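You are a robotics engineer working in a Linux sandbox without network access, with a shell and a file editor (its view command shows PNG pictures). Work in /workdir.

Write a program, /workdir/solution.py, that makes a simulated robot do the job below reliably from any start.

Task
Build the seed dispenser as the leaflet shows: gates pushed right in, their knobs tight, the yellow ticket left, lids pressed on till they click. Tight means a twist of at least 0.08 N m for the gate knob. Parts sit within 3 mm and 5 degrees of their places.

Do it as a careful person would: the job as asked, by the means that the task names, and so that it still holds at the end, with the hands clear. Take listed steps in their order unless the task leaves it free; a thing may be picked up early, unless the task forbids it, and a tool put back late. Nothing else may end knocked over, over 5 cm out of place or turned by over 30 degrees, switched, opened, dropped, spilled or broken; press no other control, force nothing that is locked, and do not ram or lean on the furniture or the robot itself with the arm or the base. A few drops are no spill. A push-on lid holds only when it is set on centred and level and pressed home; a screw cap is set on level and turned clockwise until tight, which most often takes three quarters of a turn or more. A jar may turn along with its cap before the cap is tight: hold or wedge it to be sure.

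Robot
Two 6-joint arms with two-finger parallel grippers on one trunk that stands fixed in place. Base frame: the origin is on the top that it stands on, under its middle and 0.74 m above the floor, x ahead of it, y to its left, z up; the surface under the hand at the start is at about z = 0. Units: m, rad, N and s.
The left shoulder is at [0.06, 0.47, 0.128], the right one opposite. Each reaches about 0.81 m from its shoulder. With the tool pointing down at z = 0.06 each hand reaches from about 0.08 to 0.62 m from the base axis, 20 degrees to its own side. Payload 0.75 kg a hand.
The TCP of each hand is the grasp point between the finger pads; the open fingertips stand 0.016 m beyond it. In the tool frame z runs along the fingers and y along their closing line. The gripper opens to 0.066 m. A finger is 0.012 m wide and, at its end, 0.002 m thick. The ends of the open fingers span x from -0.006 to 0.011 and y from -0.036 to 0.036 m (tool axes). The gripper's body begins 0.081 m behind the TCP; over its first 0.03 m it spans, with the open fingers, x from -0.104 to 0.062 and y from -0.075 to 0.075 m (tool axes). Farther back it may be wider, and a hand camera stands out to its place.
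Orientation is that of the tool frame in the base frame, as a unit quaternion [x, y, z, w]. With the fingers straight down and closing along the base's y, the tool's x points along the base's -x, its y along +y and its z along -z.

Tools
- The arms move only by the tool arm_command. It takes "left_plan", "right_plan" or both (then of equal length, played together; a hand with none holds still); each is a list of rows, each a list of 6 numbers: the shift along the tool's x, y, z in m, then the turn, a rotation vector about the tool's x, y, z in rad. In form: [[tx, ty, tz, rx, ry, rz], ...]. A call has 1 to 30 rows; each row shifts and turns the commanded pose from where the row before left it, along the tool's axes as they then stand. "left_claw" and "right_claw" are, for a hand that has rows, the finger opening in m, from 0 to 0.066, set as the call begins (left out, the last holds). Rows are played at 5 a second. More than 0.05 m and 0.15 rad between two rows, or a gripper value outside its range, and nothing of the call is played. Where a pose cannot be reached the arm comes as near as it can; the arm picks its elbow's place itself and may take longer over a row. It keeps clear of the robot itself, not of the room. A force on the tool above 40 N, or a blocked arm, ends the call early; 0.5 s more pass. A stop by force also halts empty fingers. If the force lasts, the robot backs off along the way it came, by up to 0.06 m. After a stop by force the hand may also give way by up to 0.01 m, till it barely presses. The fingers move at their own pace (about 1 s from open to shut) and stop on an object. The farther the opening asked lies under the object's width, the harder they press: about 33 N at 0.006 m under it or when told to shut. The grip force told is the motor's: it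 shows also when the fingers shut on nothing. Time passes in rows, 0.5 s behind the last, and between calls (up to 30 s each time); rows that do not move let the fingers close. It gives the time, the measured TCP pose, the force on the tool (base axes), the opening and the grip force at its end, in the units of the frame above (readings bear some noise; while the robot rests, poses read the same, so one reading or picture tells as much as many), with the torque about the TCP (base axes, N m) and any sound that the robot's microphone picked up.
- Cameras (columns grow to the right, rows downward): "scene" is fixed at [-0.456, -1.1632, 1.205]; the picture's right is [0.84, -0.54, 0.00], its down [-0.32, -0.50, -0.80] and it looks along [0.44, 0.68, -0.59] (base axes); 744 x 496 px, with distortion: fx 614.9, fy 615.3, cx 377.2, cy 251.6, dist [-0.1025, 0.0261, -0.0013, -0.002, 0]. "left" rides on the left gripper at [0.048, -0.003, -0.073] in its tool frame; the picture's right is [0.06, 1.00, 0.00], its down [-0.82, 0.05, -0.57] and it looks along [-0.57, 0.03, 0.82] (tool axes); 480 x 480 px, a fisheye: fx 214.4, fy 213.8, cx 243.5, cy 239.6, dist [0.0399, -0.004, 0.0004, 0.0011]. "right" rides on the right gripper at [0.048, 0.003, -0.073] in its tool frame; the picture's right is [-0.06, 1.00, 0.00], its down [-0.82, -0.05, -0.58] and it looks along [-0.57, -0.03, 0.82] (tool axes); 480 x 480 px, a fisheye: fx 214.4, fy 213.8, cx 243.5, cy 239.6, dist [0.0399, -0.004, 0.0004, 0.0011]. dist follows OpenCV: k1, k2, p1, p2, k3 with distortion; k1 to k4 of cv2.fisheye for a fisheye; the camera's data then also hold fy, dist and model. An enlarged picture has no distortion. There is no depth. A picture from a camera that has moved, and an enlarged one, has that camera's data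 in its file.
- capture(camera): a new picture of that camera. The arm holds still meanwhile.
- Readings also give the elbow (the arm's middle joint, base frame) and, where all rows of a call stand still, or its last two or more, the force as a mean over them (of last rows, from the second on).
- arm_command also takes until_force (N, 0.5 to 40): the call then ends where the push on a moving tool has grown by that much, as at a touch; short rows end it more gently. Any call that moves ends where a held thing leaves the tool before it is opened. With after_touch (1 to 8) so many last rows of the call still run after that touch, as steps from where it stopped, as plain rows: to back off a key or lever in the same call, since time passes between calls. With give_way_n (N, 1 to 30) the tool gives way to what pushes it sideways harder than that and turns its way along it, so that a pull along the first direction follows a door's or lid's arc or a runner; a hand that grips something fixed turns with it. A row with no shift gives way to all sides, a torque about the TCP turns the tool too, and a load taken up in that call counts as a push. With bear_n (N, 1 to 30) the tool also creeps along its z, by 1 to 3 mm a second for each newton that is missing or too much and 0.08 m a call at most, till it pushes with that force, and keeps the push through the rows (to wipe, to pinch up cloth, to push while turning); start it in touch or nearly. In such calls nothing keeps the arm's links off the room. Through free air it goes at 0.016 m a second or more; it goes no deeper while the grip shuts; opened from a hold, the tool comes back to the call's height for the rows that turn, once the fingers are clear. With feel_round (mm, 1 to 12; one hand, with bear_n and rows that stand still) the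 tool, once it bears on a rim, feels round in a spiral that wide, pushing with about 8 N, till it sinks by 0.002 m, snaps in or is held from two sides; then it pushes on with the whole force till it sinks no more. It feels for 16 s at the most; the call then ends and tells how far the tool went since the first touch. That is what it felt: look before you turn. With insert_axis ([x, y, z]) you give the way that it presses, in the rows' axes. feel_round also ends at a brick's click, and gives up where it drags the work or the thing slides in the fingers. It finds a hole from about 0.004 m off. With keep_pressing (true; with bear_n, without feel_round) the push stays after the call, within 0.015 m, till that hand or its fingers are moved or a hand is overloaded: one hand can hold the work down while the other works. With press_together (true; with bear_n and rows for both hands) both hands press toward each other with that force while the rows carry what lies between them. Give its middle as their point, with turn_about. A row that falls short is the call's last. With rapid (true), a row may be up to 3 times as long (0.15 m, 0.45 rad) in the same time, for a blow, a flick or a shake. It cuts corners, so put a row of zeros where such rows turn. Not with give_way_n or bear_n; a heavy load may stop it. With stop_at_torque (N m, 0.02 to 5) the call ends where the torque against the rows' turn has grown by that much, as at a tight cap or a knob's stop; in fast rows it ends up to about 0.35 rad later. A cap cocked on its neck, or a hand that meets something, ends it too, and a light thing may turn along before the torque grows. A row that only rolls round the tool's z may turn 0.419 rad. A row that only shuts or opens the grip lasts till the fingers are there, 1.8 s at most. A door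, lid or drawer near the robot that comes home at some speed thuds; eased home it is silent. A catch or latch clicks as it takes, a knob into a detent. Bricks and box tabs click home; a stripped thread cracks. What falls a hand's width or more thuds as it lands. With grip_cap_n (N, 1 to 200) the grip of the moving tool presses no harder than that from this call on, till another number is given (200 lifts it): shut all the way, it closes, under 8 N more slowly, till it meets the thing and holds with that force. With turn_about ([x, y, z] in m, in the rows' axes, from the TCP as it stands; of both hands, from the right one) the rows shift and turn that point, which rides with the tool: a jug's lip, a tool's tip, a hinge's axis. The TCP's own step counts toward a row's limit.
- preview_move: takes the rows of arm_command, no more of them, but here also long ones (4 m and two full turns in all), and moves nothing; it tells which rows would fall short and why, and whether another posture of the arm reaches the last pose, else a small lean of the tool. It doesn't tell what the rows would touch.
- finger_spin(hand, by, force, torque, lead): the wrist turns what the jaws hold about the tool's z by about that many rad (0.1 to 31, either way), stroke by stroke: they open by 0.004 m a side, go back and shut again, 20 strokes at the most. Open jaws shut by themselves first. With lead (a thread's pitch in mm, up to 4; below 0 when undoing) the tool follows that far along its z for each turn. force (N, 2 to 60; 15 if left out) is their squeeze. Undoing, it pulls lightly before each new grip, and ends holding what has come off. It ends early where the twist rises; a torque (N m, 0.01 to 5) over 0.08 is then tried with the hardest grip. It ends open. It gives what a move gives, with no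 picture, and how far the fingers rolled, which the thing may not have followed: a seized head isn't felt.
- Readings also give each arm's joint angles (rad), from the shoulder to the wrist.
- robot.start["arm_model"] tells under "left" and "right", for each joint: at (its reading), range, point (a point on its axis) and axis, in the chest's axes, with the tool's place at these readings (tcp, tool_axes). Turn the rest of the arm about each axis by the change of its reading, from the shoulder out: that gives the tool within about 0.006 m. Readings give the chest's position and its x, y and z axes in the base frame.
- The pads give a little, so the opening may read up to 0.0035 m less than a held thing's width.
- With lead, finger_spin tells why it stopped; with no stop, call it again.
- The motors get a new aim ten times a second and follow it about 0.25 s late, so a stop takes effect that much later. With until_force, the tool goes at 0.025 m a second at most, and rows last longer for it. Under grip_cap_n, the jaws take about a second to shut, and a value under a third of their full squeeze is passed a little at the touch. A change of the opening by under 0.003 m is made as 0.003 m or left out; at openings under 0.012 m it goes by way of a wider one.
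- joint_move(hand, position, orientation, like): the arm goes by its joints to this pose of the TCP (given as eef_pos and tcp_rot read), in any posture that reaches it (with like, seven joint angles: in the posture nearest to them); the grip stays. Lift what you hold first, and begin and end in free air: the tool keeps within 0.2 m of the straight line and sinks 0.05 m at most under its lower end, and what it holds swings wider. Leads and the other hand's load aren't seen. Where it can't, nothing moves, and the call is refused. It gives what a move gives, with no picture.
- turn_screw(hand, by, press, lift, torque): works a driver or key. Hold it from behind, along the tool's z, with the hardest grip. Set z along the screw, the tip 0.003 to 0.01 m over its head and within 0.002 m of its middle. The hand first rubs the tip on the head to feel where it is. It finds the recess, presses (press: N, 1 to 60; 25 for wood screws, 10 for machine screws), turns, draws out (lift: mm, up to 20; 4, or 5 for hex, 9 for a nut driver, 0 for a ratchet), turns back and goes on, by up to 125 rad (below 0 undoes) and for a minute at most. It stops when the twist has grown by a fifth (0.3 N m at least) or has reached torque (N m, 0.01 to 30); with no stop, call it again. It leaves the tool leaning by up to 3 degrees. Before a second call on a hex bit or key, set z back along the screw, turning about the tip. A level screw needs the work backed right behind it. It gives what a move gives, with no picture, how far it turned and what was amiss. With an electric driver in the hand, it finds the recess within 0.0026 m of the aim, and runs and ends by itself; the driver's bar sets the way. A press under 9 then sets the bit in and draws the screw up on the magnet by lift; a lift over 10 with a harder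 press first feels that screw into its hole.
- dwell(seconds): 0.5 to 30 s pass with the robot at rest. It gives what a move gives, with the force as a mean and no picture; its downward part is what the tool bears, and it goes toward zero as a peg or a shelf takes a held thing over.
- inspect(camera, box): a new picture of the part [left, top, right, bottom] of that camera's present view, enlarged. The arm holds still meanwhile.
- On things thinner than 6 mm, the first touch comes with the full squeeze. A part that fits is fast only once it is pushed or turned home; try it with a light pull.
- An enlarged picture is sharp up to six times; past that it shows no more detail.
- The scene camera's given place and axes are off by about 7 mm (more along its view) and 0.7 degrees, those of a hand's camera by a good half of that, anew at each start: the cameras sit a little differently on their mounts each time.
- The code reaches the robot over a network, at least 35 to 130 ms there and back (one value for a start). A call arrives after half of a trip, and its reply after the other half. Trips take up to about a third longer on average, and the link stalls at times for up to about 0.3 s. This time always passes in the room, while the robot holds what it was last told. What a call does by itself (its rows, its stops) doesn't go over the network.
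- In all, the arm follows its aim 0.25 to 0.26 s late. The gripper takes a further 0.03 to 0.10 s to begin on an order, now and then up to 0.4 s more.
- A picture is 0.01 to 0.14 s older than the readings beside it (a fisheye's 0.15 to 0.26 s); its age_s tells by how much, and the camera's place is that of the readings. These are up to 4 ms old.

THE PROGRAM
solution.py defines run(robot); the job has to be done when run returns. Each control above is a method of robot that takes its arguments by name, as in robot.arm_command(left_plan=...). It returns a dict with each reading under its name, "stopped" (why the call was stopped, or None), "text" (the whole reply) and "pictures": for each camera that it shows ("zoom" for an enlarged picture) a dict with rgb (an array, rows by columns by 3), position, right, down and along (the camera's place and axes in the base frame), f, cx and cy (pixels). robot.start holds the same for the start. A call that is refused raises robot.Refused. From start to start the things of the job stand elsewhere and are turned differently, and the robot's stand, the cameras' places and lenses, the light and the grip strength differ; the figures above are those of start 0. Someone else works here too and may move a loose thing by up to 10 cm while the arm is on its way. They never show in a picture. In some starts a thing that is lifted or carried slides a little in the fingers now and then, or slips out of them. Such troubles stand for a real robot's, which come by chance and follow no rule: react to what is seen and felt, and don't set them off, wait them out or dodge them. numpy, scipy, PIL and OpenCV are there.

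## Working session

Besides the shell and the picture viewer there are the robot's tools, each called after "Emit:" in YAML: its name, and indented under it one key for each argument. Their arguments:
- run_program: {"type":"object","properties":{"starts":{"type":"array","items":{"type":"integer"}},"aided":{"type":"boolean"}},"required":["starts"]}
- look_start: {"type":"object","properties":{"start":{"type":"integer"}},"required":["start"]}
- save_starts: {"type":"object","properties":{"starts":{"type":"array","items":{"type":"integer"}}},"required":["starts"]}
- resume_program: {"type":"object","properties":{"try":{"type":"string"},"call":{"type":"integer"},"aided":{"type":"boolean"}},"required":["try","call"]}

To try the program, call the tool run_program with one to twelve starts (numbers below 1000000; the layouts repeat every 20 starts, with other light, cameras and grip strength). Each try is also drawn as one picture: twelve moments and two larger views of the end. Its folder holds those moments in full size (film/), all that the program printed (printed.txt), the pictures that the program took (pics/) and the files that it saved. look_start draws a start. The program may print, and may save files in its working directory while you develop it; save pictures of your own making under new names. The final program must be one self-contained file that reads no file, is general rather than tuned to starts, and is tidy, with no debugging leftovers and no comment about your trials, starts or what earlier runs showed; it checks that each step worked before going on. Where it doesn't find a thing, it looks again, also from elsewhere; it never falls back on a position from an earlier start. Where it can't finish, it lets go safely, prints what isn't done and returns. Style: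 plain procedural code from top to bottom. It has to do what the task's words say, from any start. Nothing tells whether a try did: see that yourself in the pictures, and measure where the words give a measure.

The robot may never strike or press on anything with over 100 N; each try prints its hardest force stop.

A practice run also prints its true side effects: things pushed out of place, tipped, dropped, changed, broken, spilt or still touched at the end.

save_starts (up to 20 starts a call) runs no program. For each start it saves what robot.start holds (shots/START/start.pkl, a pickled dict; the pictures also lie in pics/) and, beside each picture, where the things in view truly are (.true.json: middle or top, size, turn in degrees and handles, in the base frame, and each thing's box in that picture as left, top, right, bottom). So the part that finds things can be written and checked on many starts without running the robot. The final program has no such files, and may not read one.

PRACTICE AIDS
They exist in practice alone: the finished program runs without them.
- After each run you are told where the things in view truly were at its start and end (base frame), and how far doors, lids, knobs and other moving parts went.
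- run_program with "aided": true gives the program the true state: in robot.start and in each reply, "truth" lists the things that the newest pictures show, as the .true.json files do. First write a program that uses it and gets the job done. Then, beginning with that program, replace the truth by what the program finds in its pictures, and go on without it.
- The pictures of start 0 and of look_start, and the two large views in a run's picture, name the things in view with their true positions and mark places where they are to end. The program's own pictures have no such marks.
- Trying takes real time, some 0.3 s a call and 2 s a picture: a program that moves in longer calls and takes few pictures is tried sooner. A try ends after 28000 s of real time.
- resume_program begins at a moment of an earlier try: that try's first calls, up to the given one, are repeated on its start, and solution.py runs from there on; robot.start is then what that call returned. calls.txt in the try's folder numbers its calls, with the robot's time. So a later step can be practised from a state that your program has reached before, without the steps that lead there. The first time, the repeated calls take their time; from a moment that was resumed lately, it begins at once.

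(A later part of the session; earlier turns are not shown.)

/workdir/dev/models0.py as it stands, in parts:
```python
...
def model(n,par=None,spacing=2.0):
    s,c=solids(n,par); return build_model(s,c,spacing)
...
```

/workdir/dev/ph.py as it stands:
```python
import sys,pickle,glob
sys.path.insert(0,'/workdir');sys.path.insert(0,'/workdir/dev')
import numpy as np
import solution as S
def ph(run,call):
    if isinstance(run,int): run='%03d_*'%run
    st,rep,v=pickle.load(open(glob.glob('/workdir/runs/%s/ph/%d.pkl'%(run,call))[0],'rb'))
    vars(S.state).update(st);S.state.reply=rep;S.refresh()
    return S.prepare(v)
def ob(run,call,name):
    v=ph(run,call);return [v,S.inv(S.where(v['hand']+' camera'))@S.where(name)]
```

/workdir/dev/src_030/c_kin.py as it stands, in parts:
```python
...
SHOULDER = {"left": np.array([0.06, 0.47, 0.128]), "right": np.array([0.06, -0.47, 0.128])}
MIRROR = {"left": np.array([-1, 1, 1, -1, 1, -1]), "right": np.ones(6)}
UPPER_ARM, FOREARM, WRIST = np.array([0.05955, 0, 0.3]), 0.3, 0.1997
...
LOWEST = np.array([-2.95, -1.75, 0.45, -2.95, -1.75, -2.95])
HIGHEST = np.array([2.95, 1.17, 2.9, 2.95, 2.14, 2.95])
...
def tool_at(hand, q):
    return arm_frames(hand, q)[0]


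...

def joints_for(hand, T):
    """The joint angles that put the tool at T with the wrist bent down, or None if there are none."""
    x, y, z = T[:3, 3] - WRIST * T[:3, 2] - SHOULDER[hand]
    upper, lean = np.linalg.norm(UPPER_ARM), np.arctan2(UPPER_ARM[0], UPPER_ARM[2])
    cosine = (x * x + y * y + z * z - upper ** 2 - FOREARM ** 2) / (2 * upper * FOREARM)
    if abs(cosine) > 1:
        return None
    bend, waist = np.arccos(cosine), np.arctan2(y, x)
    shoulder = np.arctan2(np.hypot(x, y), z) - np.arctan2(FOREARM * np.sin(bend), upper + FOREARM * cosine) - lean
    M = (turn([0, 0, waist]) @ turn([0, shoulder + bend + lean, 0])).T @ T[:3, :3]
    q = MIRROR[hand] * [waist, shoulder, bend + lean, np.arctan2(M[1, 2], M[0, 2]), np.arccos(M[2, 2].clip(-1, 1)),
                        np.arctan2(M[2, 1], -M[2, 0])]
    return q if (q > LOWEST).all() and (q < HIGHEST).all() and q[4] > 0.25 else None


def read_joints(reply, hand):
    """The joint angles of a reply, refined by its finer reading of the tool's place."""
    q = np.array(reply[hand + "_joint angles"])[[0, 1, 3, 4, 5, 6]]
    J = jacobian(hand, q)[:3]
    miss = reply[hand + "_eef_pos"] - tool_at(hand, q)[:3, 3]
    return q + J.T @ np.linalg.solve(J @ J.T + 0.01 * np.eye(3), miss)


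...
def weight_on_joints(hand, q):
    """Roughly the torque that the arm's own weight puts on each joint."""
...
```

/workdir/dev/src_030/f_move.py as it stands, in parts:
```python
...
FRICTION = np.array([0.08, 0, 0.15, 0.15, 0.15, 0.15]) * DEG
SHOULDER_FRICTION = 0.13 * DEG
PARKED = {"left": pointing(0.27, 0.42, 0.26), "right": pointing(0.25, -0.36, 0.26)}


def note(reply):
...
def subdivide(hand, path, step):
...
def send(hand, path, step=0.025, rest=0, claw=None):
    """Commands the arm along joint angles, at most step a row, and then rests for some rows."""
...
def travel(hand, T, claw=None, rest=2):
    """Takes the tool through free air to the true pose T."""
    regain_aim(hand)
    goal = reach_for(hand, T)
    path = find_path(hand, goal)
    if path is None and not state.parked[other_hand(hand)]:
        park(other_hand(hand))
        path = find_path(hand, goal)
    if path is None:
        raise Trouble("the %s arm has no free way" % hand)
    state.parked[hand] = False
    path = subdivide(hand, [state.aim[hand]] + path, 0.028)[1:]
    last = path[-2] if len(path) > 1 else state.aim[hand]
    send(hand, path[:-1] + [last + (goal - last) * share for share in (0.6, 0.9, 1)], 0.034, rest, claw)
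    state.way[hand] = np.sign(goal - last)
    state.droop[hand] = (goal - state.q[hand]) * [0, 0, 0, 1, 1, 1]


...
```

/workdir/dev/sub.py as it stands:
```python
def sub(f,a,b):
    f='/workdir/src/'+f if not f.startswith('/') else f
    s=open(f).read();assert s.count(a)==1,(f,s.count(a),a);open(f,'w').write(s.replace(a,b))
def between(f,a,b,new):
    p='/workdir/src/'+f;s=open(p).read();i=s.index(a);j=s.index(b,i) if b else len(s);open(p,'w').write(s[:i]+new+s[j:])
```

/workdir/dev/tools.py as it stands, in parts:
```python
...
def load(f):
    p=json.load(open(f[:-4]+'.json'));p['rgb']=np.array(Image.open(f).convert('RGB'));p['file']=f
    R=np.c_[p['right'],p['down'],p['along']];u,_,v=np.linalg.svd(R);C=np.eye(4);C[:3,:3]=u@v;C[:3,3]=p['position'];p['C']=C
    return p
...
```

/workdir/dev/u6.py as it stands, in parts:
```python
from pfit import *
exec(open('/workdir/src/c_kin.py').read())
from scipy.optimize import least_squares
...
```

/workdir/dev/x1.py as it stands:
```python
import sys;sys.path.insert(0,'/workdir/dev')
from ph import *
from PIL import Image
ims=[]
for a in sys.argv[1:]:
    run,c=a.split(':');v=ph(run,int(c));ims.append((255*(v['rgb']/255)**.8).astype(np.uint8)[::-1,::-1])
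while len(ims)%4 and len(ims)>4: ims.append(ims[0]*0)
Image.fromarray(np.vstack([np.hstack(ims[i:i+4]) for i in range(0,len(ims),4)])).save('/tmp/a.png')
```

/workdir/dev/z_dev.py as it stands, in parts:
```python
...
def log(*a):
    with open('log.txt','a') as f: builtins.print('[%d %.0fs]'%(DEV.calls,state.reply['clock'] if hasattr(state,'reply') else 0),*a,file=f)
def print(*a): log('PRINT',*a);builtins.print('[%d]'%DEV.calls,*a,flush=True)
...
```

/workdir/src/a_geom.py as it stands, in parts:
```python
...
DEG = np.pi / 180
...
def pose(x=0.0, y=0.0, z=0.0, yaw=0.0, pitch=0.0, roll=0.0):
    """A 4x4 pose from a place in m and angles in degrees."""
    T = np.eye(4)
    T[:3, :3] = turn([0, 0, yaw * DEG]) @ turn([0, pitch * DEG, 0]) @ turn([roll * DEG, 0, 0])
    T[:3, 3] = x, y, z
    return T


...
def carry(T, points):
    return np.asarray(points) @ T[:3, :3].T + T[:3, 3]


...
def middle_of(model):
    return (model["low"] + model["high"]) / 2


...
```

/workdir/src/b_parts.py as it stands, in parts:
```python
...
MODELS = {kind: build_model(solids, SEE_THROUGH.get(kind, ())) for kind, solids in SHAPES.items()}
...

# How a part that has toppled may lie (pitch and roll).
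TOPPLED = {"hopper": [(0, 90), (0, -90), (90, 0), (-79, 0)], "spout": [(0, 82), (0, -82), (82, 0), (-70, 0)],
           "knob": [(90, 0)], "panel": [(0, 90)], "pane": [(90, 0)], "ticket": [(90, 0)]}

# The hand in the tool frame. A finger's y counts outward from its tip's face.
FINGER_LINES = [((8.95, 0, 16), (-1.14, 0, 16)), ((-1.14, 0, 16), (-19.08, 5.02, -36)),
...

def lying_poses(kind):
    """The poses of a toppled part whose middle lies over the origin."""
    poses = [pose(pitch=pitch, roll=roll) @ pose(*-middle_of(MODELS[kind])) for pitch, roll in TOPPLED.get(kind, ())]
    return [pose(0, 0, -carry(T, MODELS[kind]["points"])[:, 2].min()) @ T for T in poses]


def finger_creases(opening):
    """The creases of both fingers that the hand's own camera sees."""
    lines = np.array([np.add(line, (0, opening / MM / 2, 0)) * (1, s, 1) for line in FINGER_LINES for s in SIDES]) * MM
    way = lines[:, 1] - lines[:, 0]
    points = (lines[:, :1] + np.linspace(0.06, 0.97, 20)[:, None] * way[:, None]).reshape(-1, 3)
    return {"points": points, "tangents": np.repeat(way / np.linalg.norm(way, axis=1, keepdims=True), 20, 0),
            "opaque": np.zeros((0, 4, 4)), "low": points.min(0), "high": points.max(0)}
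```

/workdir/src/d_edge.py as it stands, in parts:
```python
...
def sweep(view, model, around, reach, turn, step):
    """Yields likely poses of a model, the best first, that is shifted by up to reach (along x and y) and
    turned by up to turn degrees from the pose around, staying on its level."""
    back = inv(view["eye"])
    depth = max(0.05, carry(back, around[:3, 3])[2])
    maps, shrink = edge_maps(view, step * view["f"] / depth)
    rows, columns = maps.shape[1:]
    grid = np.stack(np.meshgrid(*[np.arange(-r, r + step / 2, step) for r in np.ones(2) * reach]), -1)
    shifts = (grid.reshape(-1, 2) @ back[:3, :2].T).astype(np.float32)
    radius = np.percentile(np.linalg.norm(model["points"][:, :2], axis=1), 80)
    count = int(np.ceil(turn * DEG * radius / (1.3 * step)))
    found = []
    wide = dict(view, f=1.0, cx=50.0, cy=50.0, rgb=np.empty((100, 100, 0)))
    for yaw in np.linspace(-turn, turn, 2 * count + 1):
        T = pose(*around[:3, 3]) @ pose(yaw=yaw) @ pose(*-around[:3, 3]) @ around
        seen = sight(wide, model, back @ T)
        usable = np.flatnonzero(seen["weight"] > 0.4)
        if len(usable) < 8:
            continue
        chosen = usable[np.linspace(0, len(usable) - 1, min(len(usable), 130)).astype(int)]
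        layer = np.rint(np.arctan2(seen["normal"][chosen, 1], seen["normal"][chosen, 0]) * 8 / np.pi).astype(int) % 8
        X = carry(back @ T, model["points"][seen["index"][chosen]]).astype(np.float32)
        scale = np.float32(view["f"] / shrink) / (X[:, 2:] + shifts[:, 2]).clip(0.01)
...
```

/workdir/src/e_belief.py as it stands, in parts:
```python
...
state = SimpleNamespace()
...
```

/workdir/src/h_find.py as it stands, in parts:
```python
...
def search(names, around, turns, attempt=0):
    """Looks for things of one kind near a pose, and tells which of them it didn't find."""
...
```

```bash
cd /workdir; grep -v "stops so far" runs/032_start15/log.txt | grep -n "STEP gate" ; grep -v "stops so far" runs/032_start15/log.txt | awk '/STEP gate/{f=1} f' | grep -v accept | cut -c1-190 | head -90
```

```text
463:[367 485s] STEP gate -1
521:[408 540s] STEP gate 1
540:[431 573s] STEP gate 1
596:[474 639s] STEP gate 1
633:[494 680s] STEP gate 1
646:[503 697s] STEP gate 1
651:[506 705s] STEP gate 1
656:[509 713s] STEP gate 1
[367 485s] STEP gate -1
[368 492s] GRASP left gate 1 grip [-36.   0.  12.] yaw 0 tilt 10 [243. 129.  -0.  -0.   0. -10.]
[378 504s]   opening 14.9 grip 33.3
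[380 506s]   in hand [ 0.3  0.  -1.5  0.6  0.   0.4]
[380 506s] CHECKPOINT holding gate 1 call 380 real 737 cpu 39
[381 509s]     mv go 82.7 aside [ 0.   4.7 -3. ] turn [ 0.8  0.4 -0.4] F [-2.2, 6.5, -2.8] M [-0.09, -0.05, -0.01] e [-0.   0.3 -1.6 -0.1  0.4  0.3] op 14.9
[384 516s]   LOOK gate 1 True go 81.7 aside [ 0.   3.5 -3.2] turn [ 1.   0.2 -0.1]
[385 518s]     mv go 73.2 aside [0.  1.8 1.8] turn [0.5 0.2 0.5] F [-2.5, 5.7, -2.6] M [-0.03, -0.06, -0.03] e [-0.   0.1 -1.3 -0.  -0.1 -0.3] op 14.9
[386 519s]     mv go 69.6 aside [ 0.  -0.5  3.3] turn [ 0.2  0.1 -0. ] F [-2.7, 5.9, -1.7] M [-0.01, -0.04, -0.01] e [-0.1  0.2 -1.4 -0.1 -0.  -0. ] op 14.9
[388 519s]   LOOK gate 1 True go 70.1 aside [ 0.  -0.1  3.3] turn [0.3 0.3 0.1]
[389 521s]     mv go 64.4 aside [ 0.  -0.   3.8] turn [0.2 0.2 0.2] F [-3.0, 6.3, -1.9] M [-0.08, -0.07, -0.04] e [ 0.   0.1 -1.2 -0.1 -0.3 -0. ] op 14.9
[390 522s]     mv go 60.2 aside [ 0.  -0.8  2.7] turn [0.3 0.2 0.2] F [-3.6, 6.4, -1.9] M [-0.08, -0.07, -0.03] e [ 0.  -0.2 -0.8 -0.1 -0.5 -0. ] op 14.9
[391 523s]     mv go 57.3 aside [ 0.  -0.5  2.8] turn [0.  0.1 0.2] F [-1.7, 3.6, -0.6] M [0.07, 0.05, 0.02] e [ 0.  -0.1 -1.  -0.1 -0.3 -0.2] op 14.9
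[392 524s]     mv go 55.2 aside [ 0.  -1.1  3.2] turn [-0.3 -0.1  0.2] F [-1.4, 2.1, 0.1] M [0.06, 0.04, -0.02] e [-0.1  0.2 -1.1 -0.1 -0.  -0.3] op 14.9
[393 524s]     mv go 53.7 aside [ 0.  -1.6  1.4] turn [-0.3 -0.1 -0.3] F [-0.2, 0.1, 0.8] M [-0.05, -0.01, -0.05] e [-0.1  0.2 -0.5 -0.1 -0.2  0.1] op 14.9
[394 525s]     mv go 52.0 aside [ 0.  -0.   0.4] turn [-0.3 -0.  -0.1] F [1.4, -5.1, 2.0] M [0.1, 0.08, -0.02] e [ 0.  -1.1 -0.1 -0.2 -0.5  0.2] op 14.9
[395 526s]     mv go 51.2 aside [ 0.  -0.3  0.3] turn [-0.4 -0.2  0. ] F [-1.2, -0.4, 3.5] M [0.07, -0.08, 0.05] e [-0.2  0.3 -0.4 -0.  -0.3 -0.1] op 14.9
[396 527s]     mv go 51.1 aside [ 0.  -0.5 -1.5] turn [-0.1 -0.1 -0.4] F [-3.2, 3.5, 2.5] M [-0.02, -0.21, 0.03] e [-0.6  0.5 -1.1  0.   0.  -0.2] op 14.9
[397 528s]     mv go 42.8 aside [ 0.   0.8 -1.9] turn [-0.  -0.1 -0.7] F [-4.2, 3.9, 0.7] M [-0.18, -0.16, -0.05] e [-0.5  0.6 -1.5  0.1  0.5  0.3] op 14.9
[397 528s] ENTER gate 1 True go 42.8 aside [ 0.   0.8 -1.9] turn [-0.  -0.1 -0.7]
[397 528s] ENTER gate 1 True go 42.8 aside [ 0.   0.8 -1.9] turn [-0.  -0.1 -0.7]
[397 528s] ENTER gate 1 True go 42.8 aside [ 0.   0.8 -1.9] turn [-0.  -0.1 -0.7]
[398 531s]     mv go 2.3 aside [ 0.  -0.9 -0.8] turn [-0.1  0.3  0.3] F [-6.0, 5.5, 0.8] M [-0.07, -0.06, 0.03] e [-0.6  0.5 -1.4 -0.2  0.3 -0.1] op 14.9
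[399 532s]     mv go 0.0 aside [ 0.  -1.7 -0.8] turn [-0.   0.5  0.2] F [-7.6, 6.1, 1.4] M [-0.08, -0.05, 0.0] e [-0.8  0.6 -1.5 -0.3  0.2 -0.2] op 14.9
[400 533s]     mv go -0.1 aside [ 0.  -2.3 -0.7] turn [0.1 0.7 0.2] F [-9.5, 9.1, 1.8] M [-0.05, -0.07, 0.09] e [-1.   0.6 -1.5 -0.4 -0.  -0.4] op 14.9
[401 534s]     mv go 0.0 aside [ 0.  -1.5 -1. ] turn [0.1 0.7 0.3] F [2.9, -4.9, 9.8] M [-0.11, -0.04, -0.05] e [ 0.   0.1 -0.3 -0.1  0.5  0.3] op 14.9
[403 534s]   LOOK gate 1 True go 0.0 aside [ 0.  -1.1 -0.7] turn [-0.1  1.   0.3]
[403 534s]   SITS gate 1 True (0.0015,) proud 0.2 go 0.0 aside [ 0.  -1.1 -0.7] turn [-0.1  1.   0.3]
[408 540s]   LOOK gate 1 True go 0.2 aside [ 0.  -0.4  0.3] turn [-0.1  0.1  1. ]
[408 540s]   SITS gate 1 True () proud 0.5 go 0.2 aside [ 0.  -0.4  0.3] turn [-0.1  0.1  1. ]
[408 540s] CHECKPOINT done gate -1 call 408 real 809 cpu 44
[408 540s] STEP gate 1
[409 547s] GRASP left gate 2 grip [-36.   0.  12.] yaw 0 tilt 10 [254.  57.   0.  -0.   0.  -3.]
[419 558s]   opening 14.9 grip 32.9
[421 560s]   in hand [ 1.9  0.  -0.8  0.5  0.3 -0.6]
[421 560s] CHECKPOINT holding gate 2 call 421 real 830 cpu 44
[422 560s]    > arm_command stopped in row 4 (left hand): the held thing left the tool; the commanded pose is now the measured one
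[422 562s] PRINT Trouble: the left arm was stopped: stopped in row 4 (left hand): the held thing left the tool; the commanded pose is now the measured one.
[422 562s] RECOVER {'left': (['gate 2'], 0.0), 'right': ([], 0.0659)} set()
[422 562s] CHECKPOINT trouble call 422 real 832 cpu 44
[424 564s]     mv go 93.5 aside [  0.  -23.7 -29.2] turn [ 1.   0.6 -0.3] F [0.4, -1.2, 1.6] M [0.0, -0.04, -0.03] e [-0.  -0.2 -0.  -0.  -0.   0. ] op 0.0
[430 573s]   guesses ['0.61/1.0@261,84,-12', '0.38/1.0@241,88,-12', '0.30/1.1@282,79,-11', '0.25/1.0@257,42,-12', '0.18/1.0@261,91,2', '0.15/0.9@285,9,-90']
[431 573s] SEARCH ['gate 2'] [298. 112.  -1.] left []
[431 573s] STEP gate 1
[431 573s] GRASP left gate 2 grip [-36.   0.  12.] yaw 0 tilt 10 [261.  84.  -0.  -0.   0. -13.]
[443 587s]   opening 14.9 grip 33.5
[444 590s]     mv go 131.3 aside [  0.  -46.4 -99.7] turn [  1.3   0.1 -12.1] F [0.4, 0.5, -3.3] M [-0.09, -0.04, -0.04] e [ 0.  -1.5 -1.   0.2  0.2 -0.3] op 14.9
[445 590s]   in hand [-0.6  0.  -1.6  0.4 -0.2 -0.4]
[445 590s] CHECKPOINT holding gate 2 call 445 real 863 cpu 46
[446 592s]     mv go 82.7 aside [  0.    3.5 -14.6] turn [ 2.   1.3 -0.2] F [0.7, -0.8, -2.9] M [-0.07, -0.07, 0.01] e [-0.  -1.6 -1.1 -0.1  0.3  0.2] op 14.9
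[449 599s]   LOOK gate 2 True go 81.5 aside [  0.    2.3 -12.5] turn [ 1.9  1.2 -0.1]
[450 601s]     mv go 74.6 aside [0.  1.9 0.6] turn [ 0.6  0.2 -0. ] F [0.3, 0.1, -2.4] M [0.03, 0.09, 0.05] e [-0.1 -1.5 -1.3 -0.2  0.1 -0.1] op 14.9
[451 602s]     mv go 68.3 aside [ 0.  -0.6  3. ] turn [ 0.2  0.  -0.1] F [-3.8, 3.9, -0.7] M [0.0, -0.07, -0.01] e [-0.1  0.  -1.3 -0.   0.4  0.1] op 14.9
[453 602s]   LOOK gate 2 True go 68.7 aside [ 0.  -0.7  2.9] turn [ 0.3  0.1 -0. ]
[454 604s]     mv go 64.2 aside [ 0.  -1.1  3.3] turn [ 0.3  0.1 -0. ] F [-1.6, 3.8, -2.1] M [-0.03, -0.08, 0.01] e [-0.  -0.2 -0.9 -0.   0.1  0.1] op 14.9
[455 605s]     mv go 61.3 aside [0.  0.6 1.2] turn [0.6 0.2 0. ] F [-2.1, 3.1, -1.5] M [0.12, 0.02, 0.0] e [-0.1 -0.1 -1.   0.  -0.   0. ] op 14.9
[456 606s]     mv go 57.8 aside [0.  0.8 1.2] turn [ 0.5  0.3 -0. ] F [-2.6, 5.1, -1.4] M [0.08, -0.02, 0.02] e [-0.1  0.  -1.3  0.   0.2 -0. ] op 14.9
[457 606s]     mv go 53.9 aside [ 0.  -1.   1.5] turn [0.4 0.2 0.1] F [-3.3, 4.3, -1.4] M [-0.02, -0.02, -0.02] e [-0.1 -0.3 -0.9  0.  -0.1 -0. ] op 14.9
[458 607s]     mv go 53.1 aside [ 0.  -2.3  1.3] turn [0.1 0.2 0.1] F [1.9, -1.4, 1.9] M [0.14, 0.03, 0.03] e [-0.1 -1.1 -0.  -0.1 -0.4 -0. ] op 14.9
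[459 608s]     mv go 52.6 aside [ 0.  -1.8  0.4] turn [0.  0.1 0.1] F [1.6, -4.0, 3.4] M [0.16, -0.16, 0.1] e [-0.2 -1.3  0.4 -0.1 -0.4 -0. ] op 14.9
[460 609s]     mv go 52.5 aside [ 0.  -1.6  0.3] turn [-0.   0.1  0. ] F [0.7, -4.3, 3.7] M [0.15, -0.18, 0.07] e [-0.6 -1.2  0.4 -0.1 -0.5 -0.4] op 14.9
[461 610s]     mv go 46.6 aside [ 0.   0.6 -2.7] turn [-0.1  0.1 -0.3] F [-3.1, 3.2, 3.4] M [-0.07, -0.2, 0.02] e [-0.4  0.1 -0.3 -0.1  0.1 -0. ] op 14.9
[462 611s]     mv go 46.1 aside [ 0.   0.8 -3.3] turn [ 0.3  0.3 -0.5] F [-4.5, 3.2, 0.7] M [-0.17, -0.26, -0.05] e [-0.6  0.  -0.9 -0.1  0.4  0. ] op 14.9
[462 611s] ENTER gate 2 True go 46.1 aside [ 0.   0.8 -3.3] turn [ 0.3  0.3 -0.5]
[462 611s] ENTER gate 2 True go 46.1 aside [ 0.   0.8 -3.3] turn [ 0.3  0.3 -0.5]
[462 611s] ENTER gate 2 True go 46.1 aside [ 0.   0.8 -3.3] turn [ 0.3  0.3 -0.5]
[463 614s]     mv go 17.8 aside [ 0.  -7.2 -3. ] turn [ 0.7  1.9 -1.8] F [-14.7, 8.0, 3.8] M [0.05, 0.34, -0.07] e [-2.4  0.1 -1.1 -1.2 -1.1  0.5] op 14.9
[464 615s]     mv go 17.1 aside [ 0.  -8.  -2.4] turn [ 0.6  2.  -1.1] F [-20.0, 12.2, 5.4] M [-0.04, 0.17, 0.14] e [-2.8  0.3 -1.3 -1.3 -1.3 -0.6] op 14.9
[465 617s]     mv go 18.0 aside [ 0.  -7.  -3.5] turn [ 0.9  2.1 -0.8] F [0.2, -0.3, 4.0] M [0.02, -0.07, 0.0] e [-0.1 -0.  -0.2 -0.   0.3 -0.2] op 14.9
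[467 617s]   NO MATCH #296 l ['foot', 'pan'] (np.float64(0.1), 891)
[467 617s]   NO MATCH #297 l ['spout 1'] (np.float64(0.06), 288)
[467 617s]   NO MATCH #298 r ['foot', 'pan'] (np.float64(0.17), 703)
[467 617s]   NO MATCH #299 r ['spout 1'] (np.float64(0.22), 364)
[467 617s] PRINT Trouble: the dispenser is not where it was.
[467 617s] RECOVER {'left': (['gate 2'], 0.0149), 'right': ([], 0.0659)} {'foot'}
[467 617s] CHECKPOINT trouble call 467 real 919 cpu 48
[468 619s]     mv go 18.0 aside [ 0.  -6.9 -3.6] turn [ 0.9  2.1 -0.8] F [0.7, -0.5, 5.6] M [-0.05, -0.14, 0.08] e [-0.1 -0.  -0.2  0.   0.3 -0.2] op 14.9
[472 639s]     mv go 18.9 aside [  0.    3.5 166.9] turn [ -8.  -17.6 -45.7] F [-2.7, 3.6, -4.7] M [0.01, 0.06, 0.02] e [ 0.2 -0.2 -1.3 -0.3  0.2  0.4] op 14.9
[473 639s]   NO MATCH #301 l ['hopper 2'] (np.float64(0.32), 625)
[473 639s]   NO MATCH #302 l ['hopper 1'] (np.float64(0.27), 962)
[473 639s]   guesses ['0.47/0.9@435,81,-5', '0.47/0.9@434,81,-6', '0.34/0.9@439,80,-12', '0.28/0.9@423,77,-13', '0.24/1.0@456,122,75', '0.23/0.9@481,121,80']
[474 639s] SEARCH ['foot'] [418.  90.  -0.] left []
[474 639s] STEP gate 1
[474 639s] CHECKPOINT holding gate 2 call 474 real 992 cpu 63
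[475 651s]     mv go 78.2 aside [ 0.  -1.8  4.4] turn [-0.  -0.3 -1.1] F [1.3, -2.2, 3.6] M [0.04, -0.27, -0.1] e [ 0.1 -0.1  0.4  0.1  0.1  1.1] op 14.9
[478 658s]   NO MATCH #305 l ['foot', 'pan'] (np.float64(0.29), 727)
[478 658s]   NO MATCH #306 l ['spout 1'] (np.float64(0.15), 437)
[478 658s]   NO MATCH #308 r ['spout 1'] (np.float64(0.06), 398)
[478 658s]   SHIFTED gate 2 [  0.8  -0.4  12.4   1.  -20.3  -0.8]
[478 658s]   LOOK gate 2 True go 79.9 aside [ 0.  -1.7 15.2] turn [  0.9 -20.3  -2.2]
```

```bash
cd /workdir; grep -v "stops so far" runs/032_start15/log.txt | awk '/^\[44[5-9]|^\[45[0-3]/' | cut -c1-170; ls runs/032_start15/ov | awk -F_ '$2+0>=449 && $2+0<=467' | tr '\n' ' '; cd /tmp/w; python /workdir/dev/x1.py 032_start15:452 032_start15:453 032_start15:466 032_start15:467
```

```text
[445 590s]   accept #283 l gate 2 m=0.58 n=175 d [-0.1  0.1  0.4 -0.6  0.1  0.4] sd [1.6 0.7 2.  1.  2.  1. ]
[445 590s]   in hand [-0.6  0.  -1.6  0.4 -0.2 -0.4]
[445 590s] CHECKPOINT holding gate 2 call 445 real 863 cpu 46
[446 592s]     mv go 82.7 aside [  0.    3.5 -14.6] turn [ 2.   1.3 -0.2] F [0.7, -0.8, -2.9] M [-0.07, -0.07, 0.01] e [-0.  -1.6 -1.1 -0.1  0.3  0.2] op 14.9
[449 599s]   accept #284 l foot m=0.63 n=642 d [-1.  -0.1  0.7 -0.1 -0.   0. ] sd [1.2 1.3 0.8 0.2 0.2 0.5]
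[449 599s]   accept #285 l spout 1 m=0.67 n=450 d [ 0.3  0.1  0.   0.1 -0.  -0.1] sd [0.7 0.7 0.7 0.6 0.6 0.7]
[449 599s]   accept #286 r foot m=0.58 n=1078 d [ 0.4 -1.3 -0.1  0.  -0.1 -0. ] sd [1.5 1.7 1.4 0.3 0.3 0.4]
[449 599s]   accept #287 r spout 1 m=0.63 n=503 d [ 0.5  0.1  0.4  0.  -0.3 -0. ] sd [0.7 0.5 0.4 0.3 0.3 0.4]
[449 599s]   accept #288 l gate 2 m=0.52 n=176 d [-0.  -0.1 -0.1  0.  -0.  -0.1] sd [1.1 0.3 1.3 0.5 1.2 0.4]
[449 599s]   accept #289 r gate 2 m=0.68 n=219 d [-0.1  0.1  0.4  0.4 -0.1 -0. ] sd [0.6 0.5 0.5 0.4 0.3 0.3]
[449 599s]   LOOK gate 2 True go 81.5 aside [  0.    2.3 -12.5] turn [ 1.9  1.2 -0.1]
[450 601s]     mv go 74.6 aside [0.  1.9 0.6] turn [ 0.6  0.2 -0. ] F [0.3, 0.1, -2.4] M [0.03, 0.09, 0.05] e [-0.1 -1.5 -1.3 -0.2  0.1 -0.1] op 14.9
[451 602s]     mv go 68.3 aside [ 0.  -0.6  3. ] turn [ 0.2  0.  -0.1] F [-3.8, 3.9, -0.7] M [0.0, -0.07, -0.01] e [-0.1  0.  -1.3 -0.   0.4  0.1] op 14.9
[453 602s]   accept #290 l foot m=0.57 n=744 d [ 0.5 -0.2  0.1 -0.   0.1  0.1] sd [0.4 0.5 0.3 0.2 0.1 0.2]
[453 602s]   accept #291 l spout 1 m=0.62 n=391 d [ 0.2 -0.  -0.   0.1  0.2 -0.1] sd [0.4 0.3 0.2 0.2 0.2 0.3]
[453 602s]   accept #292 r foot m=0.60 n=859 d [-0.   0.1 -0.   0.  -0.1  0.1] sd [0.4 0.4 0.3 0.1 0.1 0.2]
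[453 602s]   accept #293 r spout 1 m=0.68 n=427 d [ 0.2  0.2  0.1 -0.  -0.2 -0. ] sd [0.4 0.3 0.2 0.2 0.2 0.3]
[453 602s]   accept #294 l gate 2 m=0.57 n=176 d [-0.1 -0.1 -0.1  0.1  0.1 -0. ] sd [0.2 0.2 0.2 0.2 0.2 0.2]
[453 602s]   accept #295 r gate 2 m=0.63 n=223 d [ 0.  -0.1 -0.1  0.4  0.1  0. ] sd [0.4 0.4 0.2 0.2 0.2 0.2]
[453 602s]   LOOK gate 2 True go 68.7 aside [ 0.  -0.7  2.9] turn [ 0.3  0.1 -0. ]
0284_449.jpg 0285_449.jpg 0286_449.jpg 0287_449.jpg 0288_449.jpg 0289_449.jpg 0290_453.jpg 0291_453.jpg 0292_453.jpg 0293_453.jpg 0294_453.jpg 0295_453.jpg 0296_467.jpg 0297_467.jpg 0298_467.jpg 0299_467.jpg 
```

View /tmp/a.png

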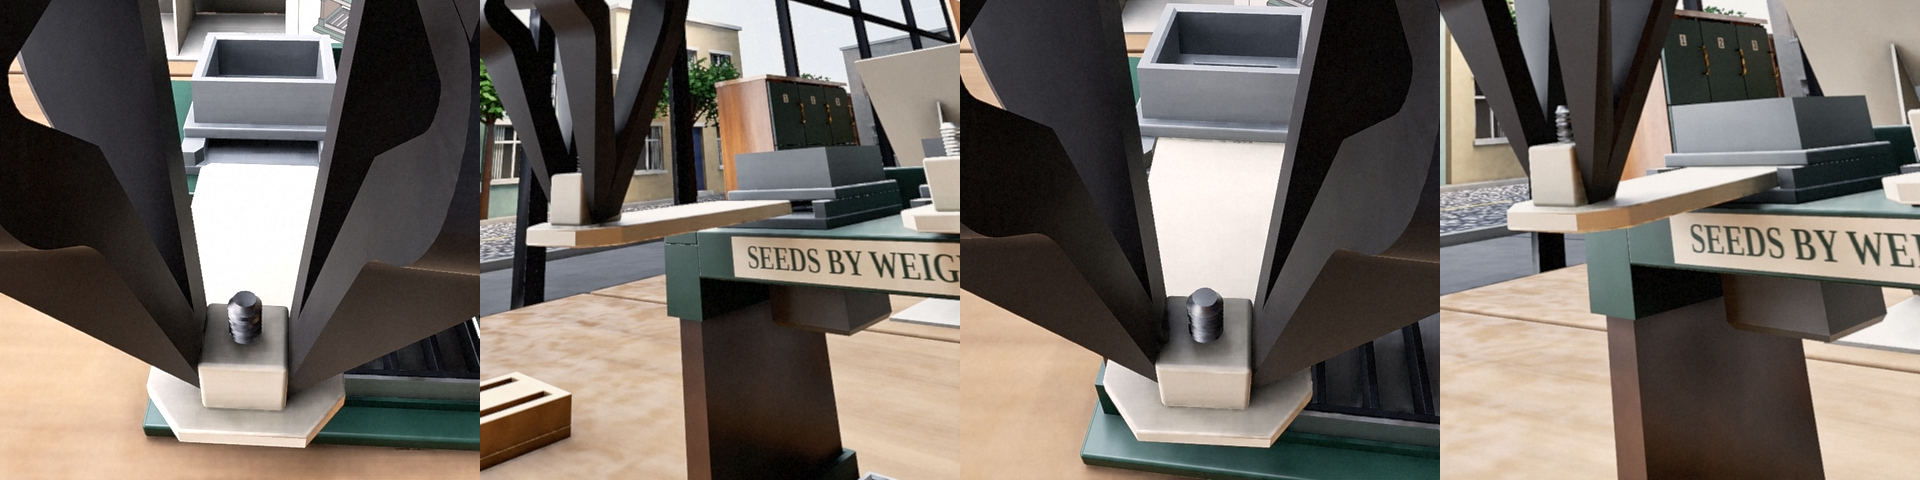

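```bash
cd /workdir; cat > /tmp/w/g1.py <<'E'
import re,glob,sys
for d in sorted(sum([glob.glob('/workdir/runs/%s_start*'%r) for r in sys.argv[1:]],[])):
    L=open(d+'/log.txt').read().split('\n');on=False;out=[]
    for l in L:
        if 'CHECKPOINT holding gate' in l: on=True;out=[]
        if on:
            m=re.search(r'mv go (\S+) aside \[(.*?)\] turn \[(.*?)\] F \[(.*?)\]',l)
            if m and float(m.group(1))<59:
                a=[float(x) for x in m.group(2).split()];out.append('%.0f(%+.0f,%+.1f)'%(float(m.group(1)),a[1],a[2]))
            if 'SITS' in l or 'Trouble' in l: print(d[-7:],' '.join(out[:9]));on=False
E
python /tmp/w/g1.py 030 032
```

```text
start11 57(+0,+4.0) 55(-0,+1.2) 54(-1,+0.7) 53(-1,+0.7) 49(-1,+0.3) 48(-0,-0.3) 44(+1,-1.7) 1(+1,-0.5) -0(-1,-0.5)
_start2 57(+0,+2.5) 55(-1,+1.4) 53(-0,+1.1) 53(-0,+1.3) 52(-0,-0.3) 47(-0,-0.4) 43(-1,-0.2) 1(-1,+0.0) 0(-2,+0.2)
_start4 56(-0,+2.3) 56(-0,+1.2) 53(+1,+0.9) 52(-0,+0.8) 52(-2,+0.0) 48(-0,-0.2) 43(-0,-0.0) 1(-1,+0.2) -0(-2,+0.3)
_start5 58(+1,+2.4) 54(+0,+1.4) 54(-1,+1.1) 51(+0,+1.1) 51(-0,+0.1) 48(-1,-0.6) 44(-0,-0.4) 1(-2,+0.2) 0(-2,+0.1)
_start6 58(-0,+3.1) 54(+0,+2.1) 53(-1,+1.1) 53(-1,+0.5) 51(-1,+0.5) 48(+1,-0.6) 43(-0,-0.6) 1(-0,-0.5) -0(-1,-0.5)
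_start7 56(-0,+3.1) 56(-1,+1.9) 53(-0,+1.5) 52(-1,-0.2) 52(-1,-0.6) 47(+1,-0.9) 44(+0,-0.9) 1(+0,-0.3) -1(-1,-0.3)
_start8 57(-1,+2.6) 55(-0,+1.2) 55(-0,+0.7) 54(-0,+0.8) 50(-1,+0.2) 47(-0,+0.1) 44(+0,-0.2) 0(-1,+0.2) -0(-3,+0.1)
start13 58(+0,+1.2) 54(+1,+1.0) 53(+0,+0.4) 53(-1,+0.3) 53(-2,-0.6) 46(+1,-1.4) 45(+0,-1.2) -1(+1,-0.6) -1(-1,-0.6)
start13 57(-0,+2.6) 54(+0,+2.1) 53(-1,+0.9) 53(-1,+0.8) 51(-1,-0.1) 49(+0,-1.5) 44(+0,-1.9) 1(+0,-0.8) -0(-0,-0.8)
start14 58(-0,+3.3) 55(-0,+3.6) 53(-2,+2.8) 53(-1,-0.2) 52(-1,-3.0) 49(+1,-4.5) 46(+1,-3.4) 4(-3,-1.3) 0(-3,-0.7)
start14 57(+0,+2.1) 56(+0,+0.9) 54(-1,+0.8) 53(-1,+0.4) 49(-0,-0.8) 48(-0,-0.7) 43(+0,-0.6) 3(-1,+0.1) -0(-1,+0.2)
start15 57(-0,+2.8) 55(-1,+3.2) 54(-2,+1.4) 52(-0,+0.4) 51(-0,+0.3) 51(-0,-1.5) 43(+1,-1.9) 2(-1,-0.8) 0(-2,-0.8)
start15 
start15 58(+1,+1.2) 54(-1,+1.5) 53(-2,+1.3) 53(-2,+0.4) 52(-2,+0.3) 47(+1,-2.7) 46(+1,-3.3) 18(-7,-3.0) 17(-8,-2.4)
start15 58(-1,+0.6) 55(-0,-0.3) 54(-0,-1.0) 54(-0,-1.1) 50(+0,-5.5) 48(+0,-3.9) 44(-0,-1.7)
start20 57(+0,+2.0) 56(-1,+2.3) 55(-1,-0.2) 54(-1,-0.5) 48(+1,-1.5) 48(+1,-1.8) 43(-1,-1.6) 2(-1,-0.9) 0(-2,-0.6)
start20 58(-1,+1.1) 55(-0,+0.9) 54(-0,+1.1) 50(-1,+0.6) 50(-0,-0.2) 50(-0,-1.0) 47(+0,-3.6) 45(+1,-2.9) 1(+0,-0.7)
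start21 56(-1,+0.3) 55(+0,+0.7) 54(-2,+1.8) 53(-1,-0.7) 51(-0,-0.7) 49(-0,-3.9) 46(-1,-3.6) 4(+0,-1.8) -0(-1,-1.6)
start21 56(+1,+1.9) 55(+0,+2.0) 53(-1,+2.2) 52(-2,+0.8) 52(-2,-1.1) 49(-0,-2.5) 46(+0,-3.1) 3(+0,-0.9) -1(-1,-0.9)
start31 57(+0,+1.1) 55(-1,+1.2) 54(+0,+0.9) 53(-1,+0.6) 53(-1,-0.7) 47(+1,-1.1) 43(-0,-0.8) 1(-1,-0.2) -1(-2,-0.1)
start31 58(+0,+2.5) 55(-2,+2.2) 52(-1,+0.9) 53(-1,-0.1) 50(-1,-0.6) 49(-0,-1.5) 45(+1,-1.3) 0(+1,-0.1) -0(-1,-0.0)
```

```bash
cd /tmp/w; cat > s1.py <<'E'
import sys;sys.path.insert(0,'/workdir/dev')
from ph import *
import glob
R=[]
for d in glob.glob('/workdir/runs/032_start*'):
    for c,h,q0,q,aim,F,M in pickle.load(open(d+'/moves.pkl','rb')):
        dq=q-q0
        if abs(dq[1])>5*S.DEG: R.append([np.sign(dq[1]),S.weight_on_joints(h,q)[1],(q-aim)[1]/S.DEG,S.weight_on_joints(h,q)[2],(q-aim)[2]/S.DEG,np.sign(dq[2]),(S.tool_at(h,q)[2,3]-S.tool_at(h,aim)[2,3])*1e3])
R=np.array(R)
for lo in range(2,11):
    for s in (-1,1):
        r=R[(R[:,0]==s)&(R[:,1]>lo)&(R[:,1]<lo+1)]
        if len(r): print(lo,s,len(r),'sh',np.percentile(r[:,2],[5,25,50,75,95]).round(2),'el',np.percentile(r[:,4],[5,50,95]).round(2),'dz',np.percentile(r[:,6],[5,50,95]).round(1))
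E
python s1.py
```

```text
2 -1 345 sh [0.4  0.66 0.83 1.01 1.36] el [-0.51  0.06  0.98] dz [-8.3 -3.8 -1.7]
2 1 30 sh [-0.28 -0.07  0.07  0.33  0.57] el [-0.17  0.6   1.28] dz [-6.5 -4.2 -1.6]
3 -1 96 sh [0.56 0.89 1.08 1.3  1.87] el [-0.67 -0.01  0.93] dz [-11.   -6.6  -3.2]
3 1 19 sh [-0.15  0.05  0.16  0.21  0.37] el [-0.28  0.51  1.23] dz [-6.9 -5.1 -0.6]
4 -1 136 sh [0.14 1.04 1.26 1.43 1.73] el [-0.61  0.28  1.51] dz [-16.5  -9.3  -5.2]
4 1 80 sh [-0.31 -0.06  0.16  0.3   0.54] el [0.04 0.66 1.5 ] dz [-9.6 -6.4 -1. ]
5 -1 133 sh [0.13 1.23 1.54 1.75 2.23] el [-0.8   0.13  1.18] dz [-19.9 -12.3  -5.7]
5 1 256 sh [-0.14  0.12  0.31  0.49  0.86] el [-0.16  0.64  1.44] dz [-10.9  -7.6  -3.7]
6 -1 56 sh [0.14 0.47 1.53 1.78 2.14] el [-0.5   0.26  1.31] dz [-20.1 -14.1  -5.1]
6 1 324 sh [-0.35  0.15  0.39  0.61  1.02] el [-0.31  0.6   2.24] dz [-12.8  -8.   -4.2]
7 -1 20 sh [0.   0.38 1.53 1.88 2.16] el [-0.32  0.45  1.26] dz [-19.8 -14.   -6. ]
7 1 183 sh [-0.3   0.1   0.4   0.74  1.48] el [-0.89  0.89  2.28] dz [-16.2  -9.6  -5. ]
8 -1 2 sh [0.74 1.06 1.47 1.88 2.21] el [-0.37  0.12  0.61] dz [-19.5 -15.4 -11.3]
8 1 81 sh [0.03 0.22 0.47 0.74 1.14] el [-0.52  0.56  1.56] dz [-13.1  -9.   -4.4]
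9 1 8 sh [0.05 0.21 0.36 0.51 0.7 ] el [-0.02  1.24  1.81] dz [-15.  -13.3  -7.2]
```

```bash
cd /workdir; rm -rf dev/src_032; cp -r src dev/src_032; cat > /tmp/w/e6.py <<'E'
import sys;sys.path.insert(0,'/workdir/dev')
from sub import *
# --- A: sag feed-forward
sub('f_move.py','''SHOULDER_FRICTION = 0.13 * DEG
''','''SHOULDER_FRICTION = 0.13 * DEG
# How far the joints hang below their command in a long move (per N m), as the shoulder lifts the arm or lowers it.
SAG_LIFTING, SAG_LOWERING = np.array([0, 0.27, 0.1, 0, 0, 0]) * DEG, np.array([0, 0.05, 0.13, 0, 0, 0]) * DEG
''')
sub('f_move.py','''    path = subdivide(hand, [state.aim[hand]] + path, 0.028)[1:]
    last = path[-2] if len(path) > 1 else state.aim[hand]
    send(hand, path[:-1] + [last + (goal - last) * share for share in (0.6, 0.9, 1)], 0.034, rest, claw)
''','''    path = subdivide(hand, [state.q[hand]] + path, 0.028)
    last = path[max(0, len(path) - 2)]
    path = path[:-1] + [last + (goal - last) * share for share in (0.6, 0.9, 1)]
    send(hand, [q - (SAG_LIFTING if q[1] < before[1] else SAG_LOWERING) * weight_on_joints(hand, q)
                for before, q in zip(path, path[1:])], 0.04, rest, claw)
''')
# --- vectorised inverse kinematics
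between('c_kin.py','def joints_for(','def read_joints(','''def postures(hand, T):
    """The joint angles that put the tool at each of the poses T with the wrist bent down; nan where there are none."""
    x, y, z = (T[:, :3, 3] - WRIST * T[:, :3, 2] - SHOULDER[hand]).T
    upper, lean = np.linalg.norm(UPPER_ARM), np.arctan2(UPPER_ARM[0], UPPER_ARM[2])
    cosine = (x * x + y * y + z * z - upper ** 2 - FOREARM ** 2) / (2 * upper * FOREARM)
    bend, waist = np.arccos(cosine.clip(-1, 1)), np.arctan2(y, x)
    shoulder = np.arctan2(np.hypot(x, y), z) - np.arctan2(FOREARM * np.sin(bend), upper + FOREARM * cosine) - lean
    c, s, down, out = np.cos(waist), np.sin(waist), np.cos(shoulder + bend + lean), np.sin(shoulder + bend + lean)
    M = np.array([[c * down, s * down, -out], [-s, c, 0 * c], [c * out, s * out, down]]).transpose(2, 0, 1) @ T[:, :3, :3]
    q = MIRROR[hand] * np.array([waist, shoulder, bend + lean, np.arctan2(M[:, 1, 2], M[:, 0, 2]),
                                 np.arccos(M[:, 2, 2].clip(-1, 1)), np.arctan2(M[:, 2, 1], -M[:, 2, 0])]).T
    q[(np.abs(cosine) > 1) | (q < LOWEST).any(1) | (q > HIGHEST).any(1) | (q[:, 4] < 0.25)] = np.nan
    return q


def joints_for(hand, T):
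    q = postures(hand, T[None])[0]
    return None if np.isnan(q[0]) else q


''')
# --- rests
between('b_parts.py','# How a part that has toppled','# The hand in','''# How a part that has toppled may lie (pitch and roll).
TOPPLED = {"hopper": [(0, 90), (0, -90), (90, 0), (-79, 0), (180, 0)], "spout": [(0, 82), (0, -82), (82, 0), (-68, 0), (180, 0)],
           "knob": [(90, 0)], "panel": [(0, 90), (90, 0)], "pane": [(90, 0)], "ticket": [(90, 0)]}

''')
between('b_parts.py','def lying_poses','def finger_creases','''def resting_poses(kind):
    """The poses in which a part may lie on the table with its middle over the origin, the upright one first."""
    poses = [pose(pitch=pitch, roll=roll) @ pose(*-middle_of(MODELS[kind])) for pitch, roll in [(0, 0)] + TOPPLED.get(kind, [])]
    return [pose(0, 0, -carry(T, MODELS[kind]["points"])[:, 2].min()) @ T for T in poses]


''')
sub('d_edge.py','''    depth = max(0.05, carry(back, around[:3, 3])[2])''','''    middle = carry(around, middle_of(model))
    depth = max(0.05, carry(back, middle * [1, 1, 0.5])[2])''')
sub('d_edge.py','''np.linalg.norm(model["points"][:, :2], axis=1), 80)''','''np.linalg.norm((carry(around, model["points"]) - middle)[:, :2], axis=1), 80)''')
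sub('d_edge.py','''pose(*around[:3, 3]) @ pose(yaw=yaw) @ pose(*-around[:3, 3]) @ around''','''pose(*middle, yaw) @ pose(*-middle) @ around''')
E
python /tmp/w/e6.py; dev/go.sh - 0 99; for r in 032_start16 032_start17 032_start18 032_start23 032_start19; do echo $r; grep -v "stops so far" runs/$r/log.txt | awk '/left the tool/{f=1} f' | grep -E "left the tool|SEARCH|RECOVER|GRASP" | head -5 | cut -c1-150; ls runs/$r/ph | sort -n | tr '\n' ' ' | grep -o "\b\(1[12]\|2[789]\|3[3-7]\)[0-9].pkl" | tr '\n' ' '; echo; done
```

```text
032_start16
[366 444s]    > arm_command stopped in row 7 (left hand): the held thing left the tool; the commanded pose is now the measured one
[366 446s] PRINT Trouble: the left arm was stopped: stopped in row 7 (left hand): the held thing left the tool; the commanded pose is now the measured
[366 446s] RECOVER {'left': (['spout 2'], 0.0), 'right': ([], 0.066)} set()
[374 457s] SEARCH ['spout 2'] [353. -67.   3.] left ['spout 2']
[376 461s] SEARCH ['spout 2'] [353. -67.   3.] left ['spout 2']
114.pkl 117.pkl 118.pkl 121.pkl 122.pkl 270.pkl 271.pkl 279.pkl 281.pkl 289.pkl 290.pkl 295.pkl 296.pkl 299.pkl 331.pkl 332.pkl 335.pkl 336.pkl 346.pkl 347.pkl 351.pkl 352.pkl 355.pkl 357.pkl 374.pkl 376.pkl 378.pkl 
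032_start17
[280 383s]    > arm_command stopped in row 4 (left hand): the held thing left the tool; the commanded pose is now the measured one
[280 386s] PRINT Trouble: the left arm was stopped: stopped in row 4 (left hand): the held thing left the tool; the commanded pose is now the measured
[280 386s] RECOVER {'left': (['spout 2'], 0.0), 'right': ([], 0.066)} set()
[287 395s] GRASP left spout 2 grip [ 0.  0. 60.] yaw 0 tilt 20 [427.  94.  94.  -0.   0.  -2.]
[289 397s] RECOVER {'left': ([], 0.066), 'right': ([], 0.066)} {'spout 2'}
110.pkl 118.pkl 121.pkl 122.pkl 125.pkl 126.pkl 274.pkl 278.pkl 279.pkl 289.pkl 295.pkl 297.pkl 298.pkl 330.pkl 332.pkl 334.pkl 336.pkl 338.pkl 340.pkl 342.pkl 344.pkl 346.pkl 348.pkl 350.pkl 352.pkl 354.pkl 356.pkl 358.pkl 360.pkl 362.pkl 364.pkl 366.pkl 369.pkl 371.pkl 373.pkl 375.pkl 377.pkl 379.pkl 
032_start18
[339 450s]    > arm_command stopped in row 7 (left hand): the held thing left the tool; the commanded pose is now the measured one
[339 452s] PRINT Trouble: the left arm was stopped: stopped in row 7 (left hand): the held thing left the tool; the commanded pose is now the measured
[339 452s] RECOVER {'left': (['spout 1'], 0.0085), 'right': ([], 0.066)} set()
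[347 464s] SEARCH ['spout 1'] [213. -45.   0.] left ['spout 1']
[349 468s] SEARCH ['spout 1'] [213. -45.   0.] left ['spout 1']
110.pkl 112.pkl 120.pkl 123.pkl 124.pkl 127.pkl 128.pkl 278.pkl 282.pkl 283.pkl 286.pkl 287.pkl 297.pkl 298.pkl 330.pkl 347.pkl 349.pkl 351.pkl 353.pkl 355.pkl 357.pkl 359.pkl 361.pkl 363.pkl 365.pkl 367.pkl 369.pkl 371.pkl 373.pkl 375.pkl 377.pkl 379.pkl 
032_start23
[276 345s]    > arm_command stopped in row 6 (left hand): the held thing left the tool; the commanded pose is now the measured one
[276 347s] PRINT Trouble: the left arm was stopped: stopped in row 6 (left hand): the held thing left the tool; the commanded pose is now the measured
[276 347s] RECOVER {'left': (['spout 2'], 0.0), 'right': ([], 0.0659)} set()
[284 359s] SEARCH ['spout 2'] [384. -47. -19.] left ['spout 2']
[286 363s] SEARCH ['spout 2'] [384. -47. -19.] left ['spout 2']
110.pkl 112.pkl 120.pkl 123.pkl 124.pkl 127.pkl 128.pkl 275.pkl 284.pkl 286.pkl 288.pkl 290.pkl 292.pkl 294.pkl 296.pkl 298.pkl 330.pkl 332.pkl 334.pkl 336.pkl 338.pkl 340.pkl 342.pkl 344.pkl 346.pkl 348.pkl 350.pkl 352.pkl 354.pkl 356.pkl 358.pkl 360.pkl 362.pkl 364.pkl 366.pkl 368.pkl 370.pkl 372.pkl 374.pkl 
032_start19
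[120 151s]    > arm_command stopped in row 4 (left hand): the held thing left the tool; the commanded pose is now the measured one
[120 153s] PRINT Trouble: the left arm was stopped: stopped in row 4 (left hand): the held thing left the tool; the commanded pose is now the measured
[120 153s] RECOVER {'left': (['panel 1'], 0.0), 'right': ([], 0.066)} set()
[129 163s] SEARCH ['panel 1'] [428. 363.   0.] left ['panel 1']
[131 167s] SEARCH ['panel 1'] [428. 363.   0.] left ['panel 1']
119.pkl 128.pkl 129.pkl 271.pkl 272.pkl 274.pkl 275.pkl 281.pkl 282.pkl 284.pkl 285.pkl 286.pkl 287.pkl 293.pkl 295.pkl 296.pkl 298.pkl 330.pkl 332.pkl 334.pkl 336.pkl 337.pkl 338.pkl 340.pkl 342.pkl 344.pkl 345.pkl 346.pkl 348.pkl 350.pkl 352.pkl 353.pkl 355.pkl 357.pkl 359.pkl 360.pkl 361.pkl 362.pkl 364.pkl 365.pkl 367.pkl 368.pkl 369.pkl 371.pkl 372.pkl 373.pkl 374.pkl 375.pkl 376.pkl 378.pkl 
```

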